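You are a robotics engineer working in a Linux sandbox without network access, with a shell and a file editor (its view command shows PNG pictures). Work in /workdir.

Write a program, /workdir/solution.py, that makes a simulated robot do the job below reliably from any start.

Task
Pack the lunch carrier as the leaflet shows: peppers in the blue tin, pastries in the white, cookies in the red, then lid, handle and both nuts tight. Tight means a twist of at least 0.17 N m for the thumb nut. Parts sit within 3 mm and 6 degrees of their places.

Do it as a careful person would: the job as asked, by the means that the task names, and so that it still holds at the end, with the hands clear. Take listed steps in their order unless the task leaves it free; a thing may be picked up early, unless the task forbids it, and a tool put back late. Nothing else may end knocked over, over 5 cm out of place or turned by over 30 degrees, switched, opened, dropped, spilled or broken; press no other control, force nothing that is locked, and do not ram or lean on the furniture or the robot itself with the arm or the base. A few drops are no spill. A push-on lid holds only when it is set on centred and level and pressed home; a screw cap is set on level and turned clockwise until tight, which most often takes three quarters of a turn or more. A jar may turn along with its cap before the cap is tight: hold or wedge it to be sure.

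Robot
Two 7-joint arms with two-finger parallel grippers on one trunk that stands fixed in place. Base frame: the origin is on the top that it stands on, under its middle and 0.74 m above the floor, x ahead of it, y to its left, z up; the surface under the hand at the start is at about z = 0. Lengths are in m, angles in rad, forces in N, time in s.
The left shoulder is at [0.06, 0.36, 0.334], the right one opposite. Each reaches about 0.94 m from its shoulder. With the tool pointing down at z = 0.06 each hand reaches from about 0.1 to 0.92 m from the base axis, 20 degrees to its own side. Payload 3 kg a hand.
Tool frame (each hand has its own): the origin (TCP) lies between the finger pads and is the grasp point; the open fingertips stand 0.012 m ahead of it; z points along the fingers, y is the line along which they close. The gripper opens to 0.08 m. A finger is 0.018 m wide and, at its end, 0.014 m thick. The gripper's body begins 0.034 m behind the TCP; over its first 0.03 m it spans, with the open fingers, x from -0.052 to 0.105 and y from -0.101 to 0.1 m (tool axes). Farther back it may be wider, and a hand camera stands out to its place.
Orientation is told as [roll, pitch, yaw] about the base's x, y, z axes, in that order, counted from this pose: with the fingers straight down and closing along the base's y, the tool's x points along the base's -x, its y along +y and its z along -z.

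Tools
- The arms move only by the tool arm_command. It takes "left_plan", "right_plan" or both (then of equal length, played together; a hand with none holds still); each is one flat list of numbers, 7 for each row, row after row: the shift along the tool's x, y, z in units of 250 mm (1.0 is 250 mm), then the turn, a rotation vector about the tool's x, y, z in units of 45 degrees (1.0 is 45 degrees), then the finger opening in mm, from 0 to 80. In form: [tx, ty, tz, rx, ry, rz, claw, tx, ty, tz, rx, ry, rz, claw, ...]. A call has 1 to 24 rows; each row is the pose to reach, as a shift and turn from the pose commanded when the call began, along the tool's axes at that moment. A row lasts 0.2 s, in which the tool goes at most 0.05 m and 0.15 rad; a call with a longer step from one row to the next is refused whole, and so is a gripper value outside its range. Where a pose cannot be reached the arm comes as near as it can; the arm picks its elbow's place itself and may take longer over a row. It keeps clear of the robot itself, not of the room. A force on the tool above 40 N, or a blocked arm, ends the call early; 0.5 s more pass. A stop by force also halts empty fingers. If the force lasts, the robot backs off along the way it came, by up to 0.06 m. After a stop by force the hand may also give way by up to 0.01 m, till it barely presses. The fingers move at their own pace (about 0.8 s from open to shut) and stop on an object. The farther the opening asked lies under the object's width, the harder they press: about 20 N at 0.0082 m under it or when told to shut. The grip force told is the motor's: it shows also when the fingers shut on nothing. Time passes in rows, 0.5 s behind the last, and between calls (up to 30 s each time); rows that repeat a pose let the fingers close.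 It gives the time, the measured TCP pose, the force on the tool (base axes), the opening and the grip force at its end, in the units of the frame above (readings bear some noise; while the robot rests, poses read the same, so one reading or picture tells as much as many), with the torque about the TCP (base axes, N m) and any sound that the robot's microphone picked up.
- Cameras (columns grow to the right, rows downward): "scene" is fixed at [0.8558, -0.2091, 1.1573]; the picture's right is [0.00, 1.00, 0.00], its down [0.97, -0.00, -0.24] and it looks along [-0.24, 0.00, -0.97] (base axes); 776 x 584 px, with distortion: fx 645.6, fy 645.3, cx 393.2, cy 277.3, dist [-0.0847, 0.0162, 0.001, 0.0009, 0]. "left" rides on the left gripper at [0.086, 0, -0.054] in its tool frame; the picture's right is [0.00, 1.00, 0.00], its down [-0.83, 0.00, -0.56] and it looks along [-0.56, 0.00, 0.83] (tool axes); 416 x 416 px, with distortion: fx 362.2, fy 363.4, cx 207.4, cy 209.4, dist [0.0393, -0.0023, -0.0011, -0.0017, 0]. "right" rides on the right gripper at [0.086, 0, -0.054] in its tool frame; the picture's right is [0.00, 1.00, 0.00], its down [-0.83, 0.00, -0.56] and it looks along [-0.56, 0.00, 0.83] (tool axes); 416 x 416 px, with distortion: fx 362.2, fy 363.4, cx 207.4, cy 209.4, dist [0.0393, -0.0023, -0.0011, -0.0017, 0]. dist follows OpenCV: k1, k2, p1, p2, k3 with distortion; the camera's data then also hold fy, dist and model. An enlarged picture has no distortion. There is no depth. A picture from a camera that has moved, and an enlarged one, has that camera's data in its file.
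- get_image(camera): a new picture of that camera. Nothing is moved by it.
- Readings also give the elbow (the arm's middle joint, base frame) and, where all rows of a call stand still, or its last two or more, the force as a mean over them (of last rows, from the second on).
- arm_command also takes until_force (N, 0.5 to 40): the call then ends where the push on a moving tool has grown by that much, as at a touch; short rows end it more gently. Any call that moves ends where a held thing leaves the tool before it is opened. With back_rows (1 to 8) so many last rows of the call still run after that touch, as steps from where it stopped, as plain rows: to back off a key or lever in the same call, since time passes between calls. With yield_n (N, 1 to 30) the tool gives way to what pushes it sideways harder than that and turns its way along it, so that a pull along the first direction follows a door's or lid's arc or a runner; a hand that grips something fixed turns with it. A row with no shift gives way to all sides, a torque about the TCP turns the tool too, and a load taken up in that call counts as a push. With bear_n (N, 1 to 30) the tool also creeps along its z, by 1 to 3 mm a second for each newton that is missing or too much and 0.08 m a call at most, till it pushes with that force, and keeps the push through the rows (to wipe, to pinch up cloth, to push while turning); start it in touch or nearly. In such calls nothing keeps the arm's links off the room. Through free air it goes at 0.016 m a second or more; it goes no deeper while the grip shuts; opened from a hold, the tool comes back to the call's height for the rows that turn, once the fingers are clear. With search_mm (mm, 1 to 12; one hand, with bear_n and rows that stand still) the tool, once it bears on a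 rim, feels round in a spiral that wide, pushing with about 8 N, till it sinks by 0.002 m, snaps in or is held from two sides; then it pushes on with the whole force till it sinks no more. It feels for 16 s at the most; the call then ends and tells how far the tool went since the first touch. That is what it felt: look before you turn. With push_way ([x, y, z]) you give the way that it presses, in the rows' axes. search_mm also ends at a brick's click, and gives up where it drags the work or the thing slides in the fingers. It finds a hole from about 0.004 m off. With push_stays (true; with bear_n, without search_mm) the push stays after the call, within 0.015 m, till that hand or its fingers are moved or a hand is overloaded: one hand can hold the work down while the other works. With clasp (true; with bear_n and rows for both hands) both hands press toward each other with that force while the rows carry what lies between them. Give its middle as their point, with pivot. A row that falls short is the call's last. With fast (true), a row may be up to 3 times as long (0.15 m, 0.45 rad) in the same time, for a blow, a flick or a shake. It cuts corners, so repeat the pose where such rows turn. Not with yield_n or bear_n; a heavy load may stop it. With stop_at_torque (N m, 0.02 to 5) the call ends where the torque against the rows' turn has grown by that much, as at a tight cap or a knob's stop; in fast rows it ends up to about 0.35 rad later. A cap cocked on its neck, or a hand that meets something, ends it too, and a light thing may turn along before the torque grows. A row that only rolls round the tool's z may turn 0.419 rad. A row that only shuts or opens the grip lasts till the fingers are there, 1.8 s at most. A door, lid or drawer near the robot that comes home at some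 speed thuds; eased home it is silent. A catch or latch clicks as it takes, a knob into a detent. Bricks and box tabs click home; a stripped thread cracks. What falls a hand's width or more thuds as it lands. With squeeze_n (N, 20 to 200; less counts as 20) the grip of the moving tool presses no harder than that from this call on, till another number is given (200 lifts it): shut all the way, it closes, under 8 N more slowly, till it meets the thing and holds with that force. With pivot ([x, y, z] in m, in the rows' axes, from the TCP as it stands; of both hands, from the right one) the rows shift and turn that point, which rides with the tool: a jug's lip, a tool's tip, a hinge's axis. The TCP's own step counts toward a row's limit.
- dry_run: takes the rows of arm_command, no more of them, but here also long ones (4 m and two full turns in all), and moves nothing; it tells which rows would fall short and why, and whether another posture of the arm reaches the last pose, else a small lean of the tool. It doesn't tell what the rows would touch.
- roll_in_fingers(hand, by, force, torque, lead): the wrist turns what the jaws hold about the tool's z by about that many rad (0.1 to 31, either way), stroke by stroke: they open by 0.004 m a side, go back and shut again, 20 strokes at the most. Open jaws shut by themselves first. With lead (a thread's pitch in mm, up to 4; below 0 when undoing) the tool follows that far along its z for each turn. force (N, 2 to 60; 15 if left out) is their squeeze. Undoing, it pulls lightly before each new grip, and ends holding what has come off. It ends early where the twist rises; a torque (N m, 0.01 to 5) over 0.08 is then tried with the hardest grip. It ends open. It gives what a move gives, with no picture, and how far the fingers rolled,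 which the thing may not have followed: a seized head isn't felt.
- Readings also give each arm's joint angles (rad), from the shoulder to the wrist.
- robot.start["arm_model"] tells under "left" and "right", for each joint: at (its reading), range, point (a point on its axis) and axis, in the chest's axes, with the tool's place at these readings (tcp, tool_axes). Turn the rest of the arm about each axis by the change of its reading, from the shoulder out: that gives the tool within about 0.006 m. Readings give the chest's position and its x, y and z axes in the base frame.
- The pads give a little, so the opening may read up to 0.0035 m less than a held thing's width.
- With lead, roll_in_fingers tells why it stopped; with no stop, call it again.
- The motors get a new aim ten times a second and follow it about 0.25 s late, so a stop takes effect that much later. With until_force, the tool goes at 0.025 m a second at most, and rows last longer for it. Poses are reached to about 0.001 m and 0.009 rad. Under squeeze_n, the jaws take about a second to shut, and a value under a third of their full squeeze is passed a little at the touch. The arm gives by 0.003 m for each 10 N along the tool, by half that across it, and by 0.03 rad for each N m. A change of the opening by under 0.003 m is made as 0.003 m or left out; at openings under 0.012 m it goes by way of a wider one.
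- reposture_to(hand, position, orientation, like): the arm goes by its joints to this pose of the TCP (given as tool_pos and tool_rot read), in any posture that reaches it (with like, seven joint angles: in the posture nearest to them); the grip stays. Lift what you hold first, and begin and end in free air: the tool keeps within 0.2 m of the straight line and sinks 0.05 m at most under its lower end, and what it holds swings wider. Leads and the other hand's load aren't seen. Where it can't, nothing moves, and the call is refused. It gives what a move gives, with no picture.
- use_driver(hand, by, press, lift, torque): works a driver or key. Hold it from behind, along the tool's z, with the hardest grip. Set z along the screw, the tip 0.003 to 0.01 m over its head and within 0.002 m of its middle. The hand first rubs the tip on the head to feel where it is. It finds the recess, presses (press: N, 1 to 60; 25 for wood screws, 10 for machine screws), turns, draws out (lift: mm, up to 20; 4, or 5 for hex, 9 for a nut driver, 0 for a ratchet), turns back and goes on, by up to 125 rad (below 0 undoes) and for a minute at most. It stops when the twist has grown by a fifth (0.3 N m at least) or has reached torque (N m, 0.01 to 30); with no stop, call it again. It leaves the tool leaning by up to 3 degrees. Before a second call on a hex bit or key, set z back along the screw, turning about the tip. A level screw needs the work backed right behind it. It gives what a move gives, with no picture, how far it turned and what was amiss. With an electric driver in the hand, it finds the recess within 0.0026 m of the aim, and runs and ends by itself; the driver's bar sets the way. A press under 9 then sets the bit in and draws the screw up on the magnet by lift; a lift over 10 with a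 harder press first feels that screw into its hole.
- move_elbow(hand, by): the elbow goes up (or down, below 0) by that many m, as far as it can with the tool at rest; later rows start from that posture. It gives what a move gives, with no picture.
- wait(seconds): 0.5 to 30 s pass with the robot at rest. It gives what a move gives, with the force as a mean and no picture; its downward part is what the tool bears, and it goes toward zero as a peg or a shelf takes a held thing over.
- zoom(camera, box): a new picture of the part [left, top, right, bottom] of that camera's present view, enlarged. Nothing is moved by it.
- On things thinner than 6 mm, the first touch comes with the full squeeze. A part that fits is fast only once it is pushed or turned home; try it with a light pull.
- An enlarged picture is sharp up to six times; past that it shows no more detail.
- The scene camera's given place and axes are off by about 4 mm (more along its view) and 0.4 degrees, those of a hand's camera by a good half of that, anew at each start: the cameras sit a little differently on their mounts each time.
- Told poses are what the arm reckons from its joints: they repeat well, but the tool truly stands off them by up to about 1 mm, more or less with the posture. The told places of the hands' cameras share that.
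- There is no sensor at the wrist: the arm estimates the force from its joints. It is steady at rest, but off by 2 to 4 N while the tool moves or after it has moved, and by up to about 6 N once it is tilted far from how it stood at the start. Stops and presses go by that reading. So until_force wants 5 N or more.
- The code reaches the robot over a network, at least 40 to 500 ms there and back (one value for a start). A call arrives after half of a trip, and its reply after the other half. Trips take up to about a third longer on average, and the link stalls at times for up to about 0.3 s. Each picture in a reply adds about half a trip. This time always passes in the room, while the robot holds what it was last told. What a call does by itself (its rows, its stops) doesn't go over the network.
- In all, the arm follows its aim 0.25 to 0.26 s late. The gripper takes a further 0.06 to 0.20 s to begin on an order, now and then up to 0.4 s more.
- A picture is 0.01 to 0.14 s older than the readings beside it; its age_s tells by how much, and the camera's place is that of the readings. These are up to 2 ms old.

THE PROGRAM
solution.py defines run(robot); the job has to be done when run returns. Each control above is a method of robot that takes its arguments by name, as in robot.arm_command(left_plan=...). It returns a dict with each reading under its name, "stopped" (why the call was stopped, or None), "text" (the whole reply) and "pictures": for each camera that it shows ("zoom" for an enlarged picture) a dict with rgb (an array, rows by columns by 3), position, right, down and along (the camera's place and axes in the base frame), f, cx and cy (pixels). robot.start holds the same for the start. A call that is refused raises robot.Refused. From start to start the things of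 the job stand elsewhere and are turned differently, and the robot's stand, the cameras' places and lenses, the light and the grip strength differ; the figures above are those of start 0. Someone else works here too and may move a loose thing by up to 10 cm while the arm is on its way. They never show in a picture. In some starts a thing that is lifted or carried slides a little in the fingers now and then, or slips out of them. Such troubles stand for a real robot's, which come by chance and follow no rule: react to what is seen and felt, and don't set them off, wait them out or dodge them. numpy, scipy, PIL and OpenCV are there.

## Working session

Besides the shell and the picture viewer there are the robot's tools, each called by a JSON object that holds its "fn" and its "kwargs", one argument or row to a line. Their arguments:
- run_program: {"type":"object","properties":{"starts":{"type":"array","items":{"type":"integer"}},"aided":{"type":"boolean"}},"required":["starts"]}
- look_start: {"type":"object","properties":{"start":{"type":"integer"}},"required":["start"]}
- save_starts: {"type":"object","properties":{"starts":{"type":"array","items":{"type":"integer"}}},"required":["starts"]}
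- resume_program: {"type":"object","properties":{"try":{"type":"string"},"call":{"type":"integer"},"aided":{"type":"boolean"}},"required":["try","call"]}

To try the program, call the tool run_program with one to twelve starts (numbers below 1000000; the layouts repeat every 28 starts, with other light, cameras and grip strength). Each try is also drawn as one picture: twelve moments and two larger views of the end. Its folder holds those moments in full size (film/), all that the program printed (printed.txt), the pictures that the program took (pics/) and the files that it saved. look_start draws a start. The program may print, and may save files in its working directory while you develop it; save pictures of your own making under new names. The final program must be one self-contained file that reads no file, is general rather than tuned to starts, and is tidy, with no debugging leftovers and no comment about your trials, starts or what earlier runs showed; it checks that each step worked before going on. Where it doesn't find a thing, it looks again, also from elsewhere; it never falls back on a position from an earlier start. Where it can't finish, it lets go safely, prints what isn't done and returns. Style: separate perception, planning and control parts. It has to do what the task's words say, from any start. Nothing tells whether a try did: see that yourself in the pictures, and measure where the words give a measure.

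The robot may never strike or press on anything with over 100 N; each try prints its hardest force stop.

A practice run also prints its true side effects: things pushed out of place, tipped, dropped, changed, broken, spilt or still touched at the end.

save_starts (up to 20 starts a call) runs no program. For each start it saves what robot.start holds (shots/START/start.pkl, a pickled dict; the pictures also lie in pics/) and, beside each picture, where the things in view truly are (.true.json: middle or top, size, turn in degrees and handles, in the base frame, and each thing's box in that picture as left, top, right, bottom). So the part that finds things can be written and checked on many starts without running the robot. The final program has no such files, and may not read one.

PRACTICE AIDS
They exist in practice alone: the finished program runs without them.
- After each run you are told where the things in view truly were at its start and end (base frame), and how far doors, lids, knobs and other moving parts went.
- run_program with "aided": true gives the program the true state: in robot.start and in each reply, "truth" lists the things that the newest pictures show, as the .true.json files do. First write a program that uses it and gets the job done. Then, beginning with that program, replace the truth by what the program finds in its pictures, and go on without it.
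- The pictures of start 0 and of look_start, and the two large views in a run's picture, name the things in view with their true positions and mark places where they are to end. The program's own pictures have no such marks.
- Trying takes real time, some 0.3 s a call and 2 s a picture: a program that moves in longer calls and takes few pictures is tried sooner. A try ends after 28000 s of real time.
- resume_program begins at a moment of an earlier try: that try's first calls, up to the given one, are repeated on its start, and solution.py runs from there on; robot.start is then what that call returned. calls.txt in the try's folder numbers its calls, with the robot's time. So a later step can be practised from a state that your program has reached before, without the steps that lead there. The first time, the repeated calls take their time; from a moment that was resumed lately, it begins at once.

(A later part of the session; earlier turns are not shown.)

{"fn": "run_program", "kwargs": {
  "starts": [1000,1001,1002,1003,1004,1005,1006,1007,1008,1009,1010,1011],
  "aided": false
}}

```text
start 1000: the program ran to its end; ended at 1152 s after 665 calls; force stops 0; side effects: none; picture: runs/046_start1000/film.png
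truly, at the start (base frame, m): carrier frame middle [0.464, -0.197, 0.082], turned 88.0 degrees; blue food tin middle [0.619, -0.339, 0.036], turned -104.0 degrees; white food tin middle [0.576, -0.588, 0.03], turned 93.0 degrees; red food tin middle [0.384, -0.392, 0.026], turned 33.0 degrees; stuffed pepper middle [0.637, -0.07, 0.029], turned 119.0 degrees; stuffed pepper middle [0.633, 0.048, 0.029], turned 87.0 degrees; stuffed pepper middle [0.565, 0.218, 0.029], turned 67.0 degrees; stuffed pepper middle [0.645, 0.236, 0.029], turned -73.0 degrees; coiled pastry middle [0.554, -0.021, 0.019], turned 87.0 degrees; coiled pastry middle [0.639, 0.143, 0.019], turned 73.0 degrees; syrup cookie middle [0.474, -0.006, 0.019], turned -161.0 degrees; syrup cookie middle [0.481, 0.056, 0.019], turned 87.0 degrees; syrup cookie middle [0.524, 0.137, 0.019], turned 84.0 degrees; syrup cookie middle [0.489, 0.212, 0.019], turned 87.0 degrees; carrier lid middle [0.388, -0.605, 0.021], turned -44.0 degrees; carrier handle middle [0.411, 0.061, 0.03], turned 87.0 degrees
truly, at the end (base frame, m): carrier frame middle [0.465, -0.196, 0.082], turned 86.0 degrees; blue food tin middle [0.465, -0.196, 0.032], turned -94.0 degrees; white food tin middle [0.465, -0.196, 0.076], turned 86.0 degrees; red food tin middle [0.465, -0.196, 0.11], turned 86.0 degrees; carrier lid middle [0.466, -0.195, 0.135], turned -48.0 degrees; carrier handle middle [0.466, -0.196, 0.17], turned 86.0 degrees; thumb nut middle [0.469, -0.126, 0.158], turned 136.0 degrees; thumb nut middle [0.46, -0.266, 0.158], turned -137.0 degrees; tin board middle [0.495, -0.5, 0.004], turned 93.0 degrees; teal t-shirt middle [0.184, -0.661, 0.031], its own corners (two of the hem, then the upper outer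 ends) [[0.15, -0.633, 0.002], [0.208, -0.644, 0.001], [0.27, -0.629, 0.001], [0.136, -0.698, 0.001]], the middle of its top edge [0.241, -0.676, 0.022], 20% lying open
While packing a cookie: the cookie is not in the fingers.
The carrier is packed.

start 1001: the program ran to its end; ended at 1234 s after 738 calls; force stops 0; side effects: none; picture: runs/046_start1001/film.png
truly, at the start (base frame, m): carrier frame middle [0.534, -0.181, 0.082], turned -13.0 degrees; blue food tin middle [0.613, -0.401, 0.036], turned 178.0 degrees; white food tin middle [0.642, -0.615, 0.03], turned -111.0 degrees; red food tin middle [0.356, -0.393, 0.024], turned 161.0 degrees; stuffed pepper middle [0.662, -0.059, 0.029], turned 123.0 degrees; stuffed pepper middle [0.63, 0.058, 0.029], turned 90.0 degrees; stuffed pepper middle [0.63, 0.136, 0.029], turned 90.0 degrees; stuffed pepper middle [0.535, 0.31, 0.019], turned 4.0 degrees; coiled pastry middle [0.546, -0.04, 0.019], turned -166.0 degrees; coiled pastry middle [0.557, 0.098, 0.019], turned -92.0 degrees; syrup cookie middle [0.478, -0.02, 0.019], turned 90.0 degrees; syrup cookie middle [0.542, 0.03, 0.019], turned 85.0 degrees; syrup cookie middle [0.488, 0.104, 0.019], turned 30.0 degrees; syrup cookie middle [0.478, 0.214, 0.019], turned 90.0 degrees; carrier lid middle [0.417, -0.617, 0.021], turned 49.0 degrees; carrier handle middle [0.408, 0.06, 0.03], turned 90.0 degrees
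truly, at the end (base frame, m): carrier frame middle [0.537, -0.182, 0.082], turned -19.0 degrees; blue food tin middle [0.538, -0.182, 0.032], turned 161.0 degrees; white food tin middle [0.537, -0.183, 0.076], turned -19.0 degrees; red food tin middle [0.538, -0.183, 0.11], turned 161.0 degrees; carrier lid middle [0.539, -0.183, 0.135], turned 29.0 degrees; carrier handle middle [0.538, -0.183, 0.17], turned 161.0 degrees; thumb nut middle [0.603, -0.205, 0.158], turned 34.0 degrees; thumb nut middle [0.471, -0.159, 0.158], turned -171.0 degrees; tin board middle [0.52, -0.475, 0.004], turned 90.0 degrees; teal t-shirt middle [0.184, -0.661, 0.031], its own corners (two of the hem, then the upper outer ends) [[0.15, -0.633, 0.002], [0.208, -0.644, 0.001], [0.27, -0.629, 0.001], [0.136, -0.698, 0.001]], the middle of its top edge [0.241, -0.676, 0.022], 20% lying open
While packing a nut: there is no room for the hand at the nut.
While tightening the first nut: the nut does not sit in its place.
The carrier is packed.

start 1002: the program ran to its end; ended at 1356 s after 844 calls; force stops 0; side effects: none; picture: runs/046_start1002/film.png
truly, at the start (base frame, m): carrier frame middle [0.419, -0.203, 0.082], turned -165.0 degrees; blue food tin middle [0.639, -0.367, 0.036], turned 26.0 degrees; white food tin middle [0.633, -0.599, 0.03], turned -52.0 degrees; red food tin middle [0.276, -0.382, 0.018], turned 14.0 degrees; stuffed pepper middle [0.67, -0.052, 0.029], turned -57.0 degrees; stuffed pepper middle [0.655, 0.053, 0.029], turned 22.0 degrees; stuffed pepper middle [0.474, 0.148, 0.029], turned 73.0 degrees; stuffed pepper middle [0.631, 0.243, 0.029], turned -102.0 degrees; coiled pastry middle [0.583, -0.022, 0.019], turned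 -76.0 degrees; coiled pastry middle [0.567, 0.106, 0.019], turned 164.0 degrees; syrup cookie middle [0.507, -0.036, 0.019], turned -62.0 degrees; syrup cookie middle [0.497, 0.042, 0.019], turned -174.0 degrees; syrup cookie middle [0.545, 0.288, 0.014], turned 57.0 degrees; syrup cookie middle [0.42, 0.209, 0.019], turned 35.0 degrees; carrier lid middle [0.395, -0.592, 0.021], turned 1.0 degrees; carrier handle middle [0.347, 0.107, 0.009], turned -85.0 degrees
truly, at the end (base frame, m): carrier frame middle [0.415, -0.203, 0.082], turned -168.0 degrees; blue food tin middle [0.415, -0.202, 0.032], turned 12.0 degrees; white food tin middle [0.415, -0.202, 0.076], turned 12.0 degrees; red food tin middle [0.414, -0.203, 0.11], turned 12.0 degrees; carrier lid middle [0.414, -0.203, 0.135], turned -3.0 degrees; carrier handle middle [0.414, -0.202, 0.17], turned -168.0 degrees; thumb nut middle [0.346, -0.217, 0.158], turned -62.0 degrees; thumb nut middle [0.483, -0.189, 0.158], turned 109.0 degrees; tin board middle [0.508, -0.507, 0.004], turned 87.0 degrees; teal t-shirt middle [0.184, -0.661, 0.031], its own corners (two of the hem, then the upper outer ends) [[0.15, -0.633, 0.002], [0.208, -0.644, 0.001], [0.27, -0.629, 0.001], [0.136, -0.698, 0.001]], the middle of its top edge [0.241, -0.676, 0.022], 20% lying open
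While packing a white tin: the white tin is not in the fingers.
While packing a white tin: the white tin is not in the fingers.
While packing a cookie: the cookie is not in the fingers.
While packing a cookie: the cookie is not in the fingers.
While packing a nut: the nut is not in the fingers.
While tightening the first nut: the carrier is not where it was seen.
The carrier is packed.

start 1003: the program ran to its end; ended at 1009 s after 670 calls; force stops 0; side effects: none; picture: runs/046_start1003/film.png
truly, at the start (base frame, m): carrier frame middle [0.529, -0.184, 0.082], turned -2.0 degrees; blue food tin middle [0.615, -0.405, 0.036], turned 83.0 degrees; white food tin middle [0.611, -0.601, 0.03], turned 133.0 degrees; red food tin middle [0.407, -0.379, 0.026], turned 120.0 degrees; stuffed pepper middle [0.666, -0.024, 0.029], turned -122.0 degrees; stuffed pepper middle [0.655, 0.054, 0.029], turned 30.0 degrees; stuffed pepper middle [0.465, 0.284, 0.022], turned -96.0 degrees; stuffed pepper middle [0.547, 0.101, 0.029], turned 20.0 degrees; coiled pastry middle [0.555, -0.015, 0.019], turned 90.0 degrees; coiled pastry middle [0.388, 0.2, 0.019], turned 113.0 degrees; syrup cookie middle [0.488, -0.021, 0.019], turned -80.0 degrees; syrup cookie middle [0.478, 0.058, 0.019], turned 90.0 degrees; syrup cookie middle [0.478, 0.136, 0.019], turned 90.0 degrees; syrup cookie middle [0.526, 0.216, 0.019], turned 55.0 degrees; carrier lid middle [0.393, -0.59, 0.021], turned -12.0 degrees; carrier handle middle [0.416, 0.006, 0.03], turned 95.0 degrees
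truly, at the end (base frame, m): carrier frame middle [0.525, -0.183, 0.082], turned -8.0 degrees; blue food tin middle [0.526, -0.182, 0.032], turned 172.0 degrees; white food tin middle [0.525, -0.184, 0.076], turned 172.0 degrees; red food tin middle [0.525, -0.183, 0.11], turned 172.0 degrees; carrier lid middle [0.526, -0.183, 0.135], turned -35.0 degrees; carrier handle middle [0.525, -0.183, 0.17], turned 172.0 degrees; thumb nut middle [0.456, -0.173, 0.158], turned -67.0 degrees; thumb nut middle [0.595, -0.192, 0.158], turned 155.0 degrees; tin board middle [0.529, -0.488, 0.004], turned 83.0 degrees; teal t-shirt middle [0.184, -0.661, 0.031], its own corners (two of the hem, then the upper outer ends) [[0.15, -0.633, 0.002], [0.208, -0.644, 0.001], [0.27, -0.629, 0.001], [0.136, -0.698, 0.001]], the middle of its top edge [0.241, -0.676, 0.022], 20% lying open
While tightening the first nut: the nut does not sit in its place.
The carrier is packed.

start 1004: the program ran to its end; ended at 1080 s after 683 calls; force stops 0; side effects: none; picture: runs/046_start1004/film.png
truly, at the start (base frame, m): carrier frame middle [0.48, -0.183, 0.082], turned 110.0 degrees; blue food tin middle [0.64, -0.415, 0.036], turned 99.0 degrees; white food tin middle [0.598, -0.611, 0.03], turned 136.0 degrees; red food tin middle [0.393, -0.404, 0.026], turned 25.0 degrees; stuffed pepper middle [0.645, -0.1, 0.019], turned 22.0 degrees; stuffed pepper middle [0.654, 0.051, 0.029], turned -134.0 degrees; stuffed pepper middle [0.63, 0.136, 0.029], turned 90.0 degrees; stuffed pepper middle [0.63, 0.214, 0.029], turned 90.0 degrees; coiled pastry middle [0.548, -0.035, 0.019], turned -166.0 degrees; coiled pastry middle [0.535, 0.132, 0.019], turned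 -171.0 degrees; syrup cookie middle [0.478, -0.02, 0.019], turned 90.0 degrees; syrup cookie middle [0.478, 0.058, 0.019], turned 90.0 degrees; syrup cookie middle [0.463, 0.162, 0.019], turned -150.0 degrees; syrup cookie middle [0.532, 0.283, 0.015], turned 51.0 degrees; carrier lid middle [0.398, -0.595, 0.021], turned -126.0 degrees; carrier handle middle [0.401, 0.034, 0.03], turned -107.0 degrees
truly, at the end (base frame, m): carrier frame middle [0.48, -0.184, 0.082], turned 109.0 degrees; blue food tin middle [0.481, -0.184, 0.032], turned 109.0 degrees; white food tin middle [0.481, -0.183, 0.076], turned 109.0 degrees; red food tin middle [0.48, -0.185, 0.11], turned 109.0 degrees; carrier lid middle [0.481, -0.184, 0.135], turned -47.0 degrees; carrier handle middle [0.481, -0.184, 0.17], turned -71.0 degrees; thumb nut middle [0.457, -0.118, 0.158], turned -158.0 degrees; thumb nut middle [0.503, -0.25, 0.158], turned -167.0 degrees; tin board middle [0.509, -0.508, 0.004], turned 88.0 degrees; teal t-shirt middle [0.184, -0.661, 0.031], its own corners (two of the hem, then the upper outer ends) [[0.15, -0.633, 0.002], [0.208, -0.644, 0.001], [0.27, -0.629, 0.001], [0.136, -0.698, 0.001]], the middle of its top edge [0.241, -0.676, 0.022], 20% lying open
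The carrier is packed.

start 1005: the program ran to its end; ended at 1053 s after 654 calls; force stops 0; side effects: none; picture: runs/046_start1005/film.png
truly, at the start (base frame, m): carrier frame middle [0.53, -0.175, 0.082], turned -22.0 degrees; blue food tin middle [0.595, -0.382, 0.036], turned 90.0 degrees; white food tin middle [0.658, -0.598, 0.03], turned -73.0 degrees; red food tin middle [0.361, -0.362, 0.025], turned -85.0 degrees; stuffed pepper middle [0.644, -0.004, 0.029], turned 51.0 degrees; stuffed pepper middle [0.63, 0.058, 0.029], turned 90.0 degrees; stuffed pepper middle [0.479, 0.178, 0.029], turned 172.0 degrees; stuffed pepper middle [0.606, 0.195, 0.029], turned -167.0 degrees; coiled pastry middle [0.547, -0.039, 0.019], turned 69.0 degrees; coiled pastry middle [0.562, 0.095, 0.019], turned 148.0 degrees; syrup cookie middle [0.478, -0.02, 0.019], turned 90.0 degrees; syrup cookie middle [0.478, 0.058, 0.019], turned 90.0 degrees; syrup cookie middle [0.429, 0.279, 0.015], turned -6.0 degrees; syrup cookie middle [0.642, 0.283, 0.015], turned 108.0 degrees; carrier lid middle [0.386, -0.623, 0.021], turned 92.0 degrees; carrier handle middle [0.408, 0.06, 0.03], turned 90.0 degrees
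truly, at the end (base frame, m): carrier frame middle [0.527, -0.174, 0.082], turned -25.0 degrees; blue food tin middle [0.526, -0.175, 0.032], turned 155.0 degrees; white food tin middle [0.526, -0.174, 0.076], turned -25.0 degrees; red food tin middle [0.526, -0.174, 0.11], turned 155.0 degrees; carrier lid middle [0.526, -0.173, 0.135], turned 158.0 degrees; carrier handle middle [0.527, -0.174, 0.17], turned 155.0 degrees; thumb nut middle [0.59, -0.204, 0.158], turned -160.0 degrees; thumb nut middle [0.463, -0.145, 0.158], turned -32.0 degrees; tin board middle [0.52, -0.475, 0.004], turned 90.0 degrees; teal t-shirt middle [0.184, -0.661, 0.031], its own corners (two of the hem, then the upper outer ends) [[0.15, -0.633, 0.002], [0.208, -0.644, 0.001], [0.27, -0.629, 0.001], [0.136, -0.698, 0.001]], the middle of its top edge [0.241, -0.676, 0.022], 20% lying open
While packing a white tin: the white tin does not sit in its place.
The carrier is packed.

start 1006: the program ran to its end; ended at 988 s after 609 calls; force stops 0; side effects: none; picture: runs/046_start1006/film.png
truly, at the start (base frame, m): carrier frame middle [0.46, -0.168, 0.082], turned 91.0 degrees; blue food tin middle [0.636, -0.333, 0.036], turned -124.0 degrees; white food tin middle [0.639, -0.544, 0.03], turned 142.0 degrees; red food tin middle [0.438, -0.39, 0.026], turned 92.0 degrees; stuffed pepper middle [0.648, -0.042, 0.029], turned -59.0 degrees; stuffed pepper middle [0.63, 0.058, 0.029], turned 90.0 degrees; stuffed pepper middle [0.591, 0.189, 0.029], turned -33.0 degrees; stuffed pepper middle [0.599, 0.257, 0.029], turned 25.0 degrees; coiled pastry middle [0.555, -0.015, 0.019], turned 90.0 degrees; coiled pastry middle [0.555, 0.075, 0.019], turned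 90.0 degrees; syrup cookie middle [0.478, -0.02, 0.019], turned 90.0 degrees; syrup cookie middle [0.478, 0.058, 0.019], turned 90.0 degrees; syrup cookie middle [0.478, 0.136, 0.019], turned 90.0 degrees; syrup cookie middle [0.444, 0.289, 0.011], turned 97.0 degrees; carrier lid middle [0.431, -0.605, 0.021], turned 45.0 degrees; carrier handle middle [0.408, 0.06, 0.03], turned 90.0 degrees
truly, at the end (base frame, m): carrier frame middle [0.46, -0.166, 0.082], turned 90.0 degrees; blue food tin middle [0.46, -0.166, 0.032], turned -90.0 degrees; white food tin middle [0.461, -0.166, 0.076], turned 90.0 degrees; red food tin middle [0.461, -0.165, 0.11], turned 90.0 degrees; carrier lid middle [0.462, -0.164, 0.135], turned 135.0 degrees; carrier handle middle [0.461, -0.165, 0.17], turned 89.0 degrees; thumb nut middle [0.461, -0.096, 0.158], turned -166.0 degrees; thumb nut middle [0.46, -0.236, 0.158], turned -127.0 degrees; tin board middle [0.517, -0.48, 0.004], turned 92.0 degrees; teal t-shirt middle [0.184, -0.661, 0.031], its own corners (two of the hem, then the upper outer ends) [[0.15, -0.633, 0.002], [0.208, -0.644, 0.001], [0.27, -0.629, 0.001], [0.136, -0.698, 0.001]], the middle of its top edge [0.241, -0.676, 0.022], 20% lying open
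The carrier is packed.

start 1007: the program ran to its end; ended at 1388 s after 777 calls; force stops 1, the hardest at 40 N; side effects: none; picture: runs/046_start1007/film.png
truly, at the start (base frame, m): carrier frame middle [0.43, -0.215, 0.082], turned -7.0 degrees; blue food tin middle [0.604, -0.379, 0.036], turned -98.0 degrees; white food tin middle [0.603, -0.576, 0.03], turned 32.0 degrees; red food tin middle [0.309, -0.409, 0.023], turned 170.0 degrees; stuffed pepper middle [0.63, -0.02, 0.029], turned 90.0 degrees; stuffed pepper middle [0.604, -0.106, 0.019], turned 148.0 degrees; stuffed pepper middle [0.578, 0.287, 0.021], turned -54.0 degrees; stuffed pepper middle [0.629, 0.159, 0.029], turned 101.0 degrees; coiled pastry middle [0.555, -0.015, 0.019], turned 90.0 degrees; coiled pastry middle [0.555, 0.075, 0.019], turned 90.0 degrees; syrup cookie middle [0.478, -0.02, 0.019], turned 90.0 degrees; syrup cookie middle [0.478, 0.058, 0.019], turned 90.0 degrees; syrup cookie middle [0.532, 0.148, 0.019], turned -129.0 degrees; syrup cookie middle [0.438, 0.282, 0.015], turned -34.0 degrees; carrier lid middle [0.419, -0.59, 0.021], turned 90.0 degrees; carrier handle middle [0.408, 0.06, 0.03], turned 90.0 degrees
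truly, at the end (base frame, m): carrier frame middle [0.429, -0.214, 0.082], turned -8.0 degrees; blue food tin middle [0.429, -0.214, 0.032], turned -8.0 degrees; white food tin middle [0.428, -0.214, 0.076], turned -8.0 degrees; red food tin middle [0.429, -0.213, 0.11], turned 172.0 degrees; carrier lid middle [0.429, -0.212, 0.135], turned 81.0 degrees; carrier handle middle [0.428, -0.214, 0.17], turned -9.0 degrees; thumb nut middle [0.359, -0.204, 0.157], turned 76.0 degrees; thumb nut middle [0.498, -0.224, 0.159], turned -86.0 degrees; tin board middle [0.494, -0.496, 0.004], turned 90.0 degrees; teal t-shirt middle [0.184, -0.661, 0.031], its own corners (two of the hem, then the upper outer ends) [[0.15, -0.633, 0.002], [0.208, -0.644, 0.001], [0.27, -0.629, 0.001], [0.136, -0.698, 0.001]], the middle of its top edge [0.241, -0.676, 0.022], 20% lying open
While packing a cookie: the carrier is not where it was seen.
While packing a cookie: the cookie is not in the fingers.
While packing a cookie: the cookie does not sit in its place.
While packing a cookie: the cookie is not in the fingers.
The carrier is packed.

start 1008: the program ran to its end; ended at 1256 s after 700 calls; force stops 0; side effects: none; picture: runs/046_start1008/film.png
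truly, at the start (base frame, m): carrier frame middle [0.47, -0.183, 0.082], turned 16.0 degrees; blue food tin middle [0.604, -0.414, 0.036], turned 4.0 degrees; white food tin middle [0.617, -0.621, 0.03], turned 69.0 degrees; red food tin middle [0.377, -0.409, 0.026], turned 169.0 degrees; stuffed pepper middle [0.638, -0.098, 0.019], turned 173.0 degrees; stuffed pepper middle [0.564, -0.059, 0.029], turned 96.0 degrees; stuffed pepper middle [0.562, 0.189, 0.029], turned -83.0 degrees; stuffed pepper middle [0.544, 0.296, 0.019], turned 3.0 degrees; coiled pastry middle [0.565, 0.056, 0.019], turned 19.0 degrees; coiled pastry middle [0.397, 0.249, 0.019], turned -128.0 degrees; syrup cookie middle [0.48, -0.044, 0.019], turned 160.0 degrees; syrup cookie middle [0.479, 0.059, 0.019], turned 91.0 degrees; syrup cookie middle [0.494, 0.151, 0.019], turned 100.0 degrees; syrup cookie middle [0.477, 0.257, 0.019], turned -14.0 degrees; carrier lid middle [0.398, -0.55, 0.021], turned -179.0 degrees; carrier handle middle [0.409, 0.06, 0.03], turned 91.0 degrees
truly, at the end (base frame, m): carrier frame middle [0.469, -0.182, 0.082], turned 13.0 degrees; blue food tin middle [0.469, -0.182, 0.032], turned 13.0 degrees; white food tin middle [0.47, -0.182, 0.076], turned -167.0 degrees; red food tin middle [0.468, -0.182, 0.11], turned -167.0 degrees; carrier lid middle [0.468, -0.181, 0.135], turned 165.0 degrees; carrier handle middle [0.469, -0.181, 0.17], turned 13.0 degrees; thumb nut middle [0.537, -0.166, 0.158], turned -72.0 degrees; thumb nut middle [0.401, -0.198, 0.158], turned 127.0 degrees; tin board middle [0.52, -0.475, 0.004], turned 90.0 degrees; teal t-shirt middle [0.184, -0.661, 0.031], its own corners (two of the hem, then the upper outer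 ends) [[0.15, -0.633, 0.002], [0.208, -0.644, 0.001], [0.27, -0.629, 0.001], [0.136, -0.698, 0.001]], the middle of its top edge [0.241, -0.676, 0.022], 20% lying open
The carrier is packed.

start 1009: the program ran to its end; ended at 1139 s after 724 calls; force stops 0; side effects: none; picture: runs/046_start1009/film.png
truly, at the start (base frame, m): carrier frame middle [0.508, -0.178, 0.082], turned 87.0 degrees; blue food tin middle [0.6, -0.429, 0.036], turned -179.0 degrees; white food tin middle [0.583, -0.614, 0.03], turned -102.0 degrees; red food tin middle [0.379, -0.391, 0.026], turned 35.0 degrees; stuffed pepper middle [0.636, -0.102, 0.019], turned 22.0 degrees; stuffed pepper middle [0.703, 0.042, 0.02], turned 99.0 degrees; stuffed pepper middle [0.617, 0.112, 0.029], turned -90.0 degrees; stuffed pepper middle [0.563, 0.206, 0.029], turned 166.0 degrees; coiled pastry middle [0.555, -0.015, 0.019], turned 90.0 degrees; coiled pastry middle [0.645, 0.212, 0.019], turned -166.0 degrees; syrup cookie middle [0.539, 0.067, 0.019], turned 148.0 degrees; syrup cookie middle [0.478, 0.058, 0.019], turned 90.0 degrees; syrup cookie middle [0.393, 0.26, 0.019], turned 19.0 degrees; syrup cookie middle [0.487, 0.212, 0.019], turned 94.0 degrees; carrier lid middle [0.429, -0.558, 0.021], turned 86.0 degrees; carrier handle middle [0.408, 0.06, 0.03], turned 90.0 degrees
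truly, at the end (base frame, m): carrier frame middle [0.506, -0.181, 0.082], turned 85.0 degrees; blue food tin middle [0.507, -0.181, 0.032], turned -95.0 degrees; white food tin middle [0.507, -0.181, 0.076], turned -95.0 degrees; red food tin middle [0.506, -0.182, 0.11], turned 85.0 degrees; carrier lid middle [0.506, -0.182, 0.135], turned 172.0 degrees; carrier handle middle [0.506, -0.181, 0.17], turned 85.0 degrees; thumb nut middle [0.512, -0.111, 0.158], turned 52.0 degrees; thumb nut middle [0.501, -0.25, 0.158], turned -100.0 degrees; tin board middle [0.51, -0.47, 0.004], turned 86.0 degrees; teal t-shirt middle [0.184, -0.661, 0.031], its own corners (two of the hem, then the upper outer ends) [[0.15, -0.633, 0.002], [0.208, -0.644, 0.001], [0.27, -0.629, 0.001], [0.136, -0.698, 0.001]], the middle of its top edge [0.241, -0.676, 0.022], 20% lying open
The carrier is packed.

start 1010: the program ran to its end; ended at 1208 s after 715 calls; force stops 0; side effects: none; picture: runs/046_start1010/film.png
truly, at the start (base frame, m): carrier frame middle [0.506, -0.17, 0.082], turned -153.0 degrees; blue food tin middle [0.576, -0.423, 0.036], turned -24.0 degrees; white food tin middle [0.658, -0.619, 0.03], turned 88.0 degrees; red food tin middle [0.341, -0.441, 0.023], turned 43.0 degrees; stuffed pepper middle [0.656, -0.1, 0.019], turned -179.0 degrees; stuffed pepper middle [0.657, 0.025, 0.029], turned -33.0 degrees; stuffed pepper middle [0.631, 0.21, 0.029], turned 49.0 degrees; stuffed pepper middle [0.653, 0.309, 0.019], turned -11.0 degrees; coiled pastry middle [0.542, -0.02, 0.019], turned 173.0 degrees; coiled pastry middle [0.555, 0.075, 0.019], turned 90.0 degrees; syrup cookie middle [0.478, -0.02, 0.019], turned 90.0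 degrees; syrup cookie middle [0.478, 0.058, 0.019], turned 90.0 degrees; syrup cookie middle [0.412, 0.18, 0.019], turned 144.0 degrees; syrup cookie middle [0.401, 0.259, 0.019], turned -30.0 degrees; carrier lid middle [0.39, -0.616, 0.021], turned 82.0 degrees; carrier handle middle [0.408, 0.06, 0.03], turned 90.0 degrees
truly, at the end (base frame, m): carrier frame middle [0.505, -0.17, 0.082], turned -154.0 degrees; blue food tin middle [0.505, -0.17, 0.032], turned 26.0 degrees; white food tin middle [0.506, -0.17, 0.076], turned -154.0 degrees; red food tin middle [0.506, -0.17, 0.11], turned 26.0 degrees; carrier lid middle [0.507, -0.17, 0.135], turned 78.0 degrees; carrier handle middle [0.506, -0.171, 0.17], turned 26.0 degrees; thumb nut middle [0.568, -0.139, 0.158], turned -179.0 degrees; thumb nut middle [0.442, -0.201, 0.158], turned 161.0 degrees; tin board middle [0.52, -0.475, 0.004], turned 90.0 degrees; teal t-shirt middle [0.184, -0.661, 0.031], its own corners (two of the hem, then the upper outer ends) [[0.15, -0.633, 0.002], [0.208, -0.644, 0.001], [0.27, -0.629, 0.001], [0.136, -0.698, 0.001]], the middle of its top edge [0.241, -0.676, 0.022], 20% lying open
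The carrier is packed.

start 1011: the program ran to its end; ended at 1016 s after 629 calls; force stops 0; side effects: none; picture: runs/046_start1011/film.png
truly, at the start (base frame, m): carrier frame middle [0.467, -0.189, 0.082], turned 91.0 degrees; blue food tin middle [0.641, -0.322, 0.036], turned -37.0 degrees; white food tin middle [0.595, -0.578, 0.03], turned 92.0 degrees; red food tin middle [0.371, -0.448, 0.026], turned -174.0 degrees; stuffed pepper middle [0.649, -0.035, 0.029], turned 99.0 degrees; stuffed pepper middle [0.63, 0.058, 0.029], turned 90.0 degrees; stuffed pepper middle [0.55, 0.288, 0.021], turned 31.0 degrees; stuffed pepper middle [0.641, 0.303, 0.019], turned -2.0 degrees; coiled pastry middle [0.55, -0.032, 0.019], turned -127.0 degrees; coiled pastry middle [0.571, 0.112, 0.019], turned 176.0 degrees; syrup cookie middle [0.465, -0.01, 0.019], turned -126.0 degrees; syrup cookie middle [0.478, 0.058, 0.019], turned 90.0 degrees; syrup cookie middle [0.537, 0.213, 0.019], turned -69.0 degrees; syrup cookie middle [0.451, 0.263, 0.019], turned -128.0 degrees; carrier lid middle [0.445, -0.583, 0.021], turned 92.0 degrees; carrier handle middle [0.408, 0.06, 0.03], turned 90.0 degrees
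truly, at the end (base frame, m): carrier frame middle [0.467, -0.187, 0.082], turned 87.0 degrees; blue food tin middle [0.467, -0.187, 0.032], turned 87.0 degrees; white food tin middle [0.468, -0.188, 0.076], turned 87.0 degrees; red food tin middle [0.467, -0.186, 0.11], turned -93.0 degrees; carrier lid middle [0.468, -0.186, 0.135], turned 134.0 degrees; carrier handle middle [0.468, -0.187, 0.17], turned 87.0 degrees; thumb nut middle [0.464, -0.257, 0.158], turned -78.0 degrees; thumb nut middle [0.47, -0.117, 0.158], turned -145.0 degrees; tin board middle [0.517, -0.487, 0.004], turned 92.0 degrees; teal t-shirt middle [0.184, -0.661, 0.031], its own corners (two of the hem, then the upper outer ends) [[0.15, -0.633, 0.002], [0.208, -0.644, 0.001], [0.27, -0.629, 0.001], [0.136, -0.698, 0.001]], the middle of its top edge [0.241, -0.676, 0.022], 20% lying open
The carrier is packed.
```

```bash
cd /workdir; ls runs/046_start1007 | head; ls runs/046_start1007/pics | wc -l; ls runs/046_start1007/film; head -5 runs/046_start1007/calls.txt | cut -c1-400; grep -n -i "force\b\|40 N\|blocked" runs/046_start1007/calls.txt | grep -vi "until_force" | head -5 | cut -c1-500
```

```text
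calls.txt
film
film.png
pics
printed.txt
solution.py
508
00_0s.png
01_43s.png
02_101s.png
03_154s.png
04_218s.png
05_313s.png
06_494s.png
07_680s.png
08_899s.png
09_1052s.png
10_1229s.png
11_1388s.png
1 2.2 s arm_command
2 2.5 s get_image
3 2.9 s get_image
4 5.0 s arm_command
5 5.3 s get_image
```

View /workdir/runs/046_start1007/film.png

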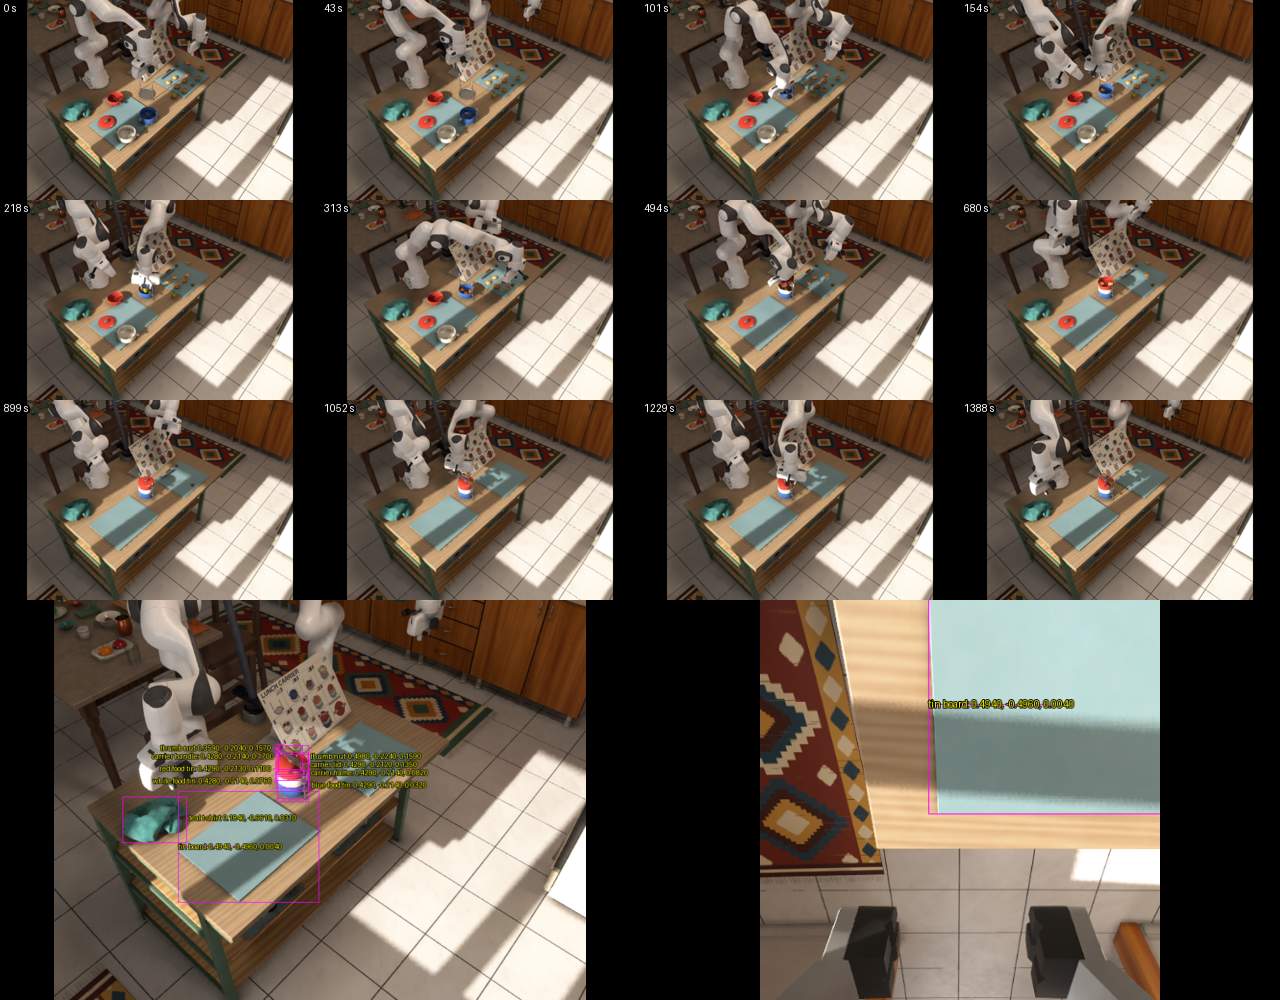

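```bash
cd /workdir; ls runs/046_start1007/pics | head -8; cat runs/046_start1007/pics/$(ls runs/046_start1007/pics | grep zoom | grep json | head -1); echo; for s in $(seq 1000 1011); do echo "== $s"; grep -v -E "^[0-9]+ [0-9.]+ s [a-z_]+$" runs/046_start$s/calls.txt | grep -v "changed by as much" | cut -c1-230 | head -12; done
```

```text
000_left.json
000_left.png
000_right.json
000_right.png
000_scene.json
000_scene.png
002_left.json
002_left.png
{"position": [0.2876, -0.1698, 0.2988], "right": [0.2941, 0.9558, -0.002], "down": [0.7931, -0.2428, 0.5585], "along": [0.5334, -0.1658, -0.8295], "f": 489.4, "cx": 208.0, "cy": 207.5, "age_s": 0.028}
== 1000
== 1001
== 1002
== 1003
== 1004
== 1005
== 1006
== 1007
== 1008
== 1009
== 1010
== 1011
```

```bash
cd /workdir; cat > dev/tins.py <<'EOF'
"""montage of the last look into each tin: tins.py RUN starts..."""
import sys, glob, json, cv2, numpy as np
run = sys.argv[1]; rows = []
for s in sys.argv[2:]:
    looks = []
    for f in sorted(glob.glob(f'/workdir/runs/{run}_start{s}/pics/*zoom*.json'), key=lambda f: int(f.split('/')[-1].split('_')[0])):
        c = json.load(open(f))
        if abs(c['along'][2] + np.cos(np.radians(22))) < 0.008: looks.append((int(f.split('/')[-1].split('_')[0]), f, c))
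    last = {}
    for n, f, c in looks:
        im = cv2.imread(f[:-4] + 'png'); hsv = cv2.cvtColor(im[60:-60, 60:-60], cv2.COLOR_BGR2HSV)
        h, sat = hsv[..., 0].astype(int) * 2, hsv[..., 1] / 255
        green = ((h > 50) & (h < 110) & (sat > .35)).mean(); red = (((h < 15) | (h > 340)) & (sat > .5)).mean()
        last['blue' if green > 0.01 else 'red' if red > 0.2 else 'white'] = (n, im)
    print(s, len(looks), {k: v[0] for k, v in last.items()})
    tiles = []
    for k in ('blue', 'white', 'red'):
        n, im = last.get(k, (0, np.zeros((416, 416, 3), np.uint8))); im = cv2.resize(im, (300, 300), interpolation=cv2.INTER_AREA)
        cv2.putText(im, f'{s} #{n}', (4, 18), 0, 0.6, (0, 255, 255), 2); tiles.append(im)
    rows.append(np.hstack(tiles))
rows += [rows[0] * 0] * (len(rows) % 2)
cv2.imwrite(f'/tmp/tins{run}.jpg', np.vstack([np.hstack(rows[k:k + 2]) for k in range(0, len(rows), 2)]), [cv2.IMWRITE_JPEG_QUALITY, 90])
EOF
python3 dev/tins.py 046 $(seq 1000 1011)
```

```text
1000 14 {'blue': 155, 'white': 227, 'red': 366}
1001 14 {'blue': 183, 'white': 252, 'red': 367}
1002 13 {'blue': 154, 'white': 280, 'red': 487}
1003 13 {'blue': 164, 'white': 235, 'red': 355}
1004 12 {'blue': 183, 'white': 254, 'red': 368}
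1005 13 {'white': 255, 'blue': 159, 'red': 384}
1006 13 {'blue': 153, 'white': 224, 'red': 337}
1007 13 {'blue': 204, 'white': 273, 'red': 508}
1008 15 {'blue': 229, 'white': 298, 'red': 408}
1009 14 {'blue': 233, 'white': 317, 'red': 427}
1010 13 {'blue': 223, 'white': 298, 'red': 411}
1011 14 {'blue': 174, 'white': 247, 'red': 358}
```

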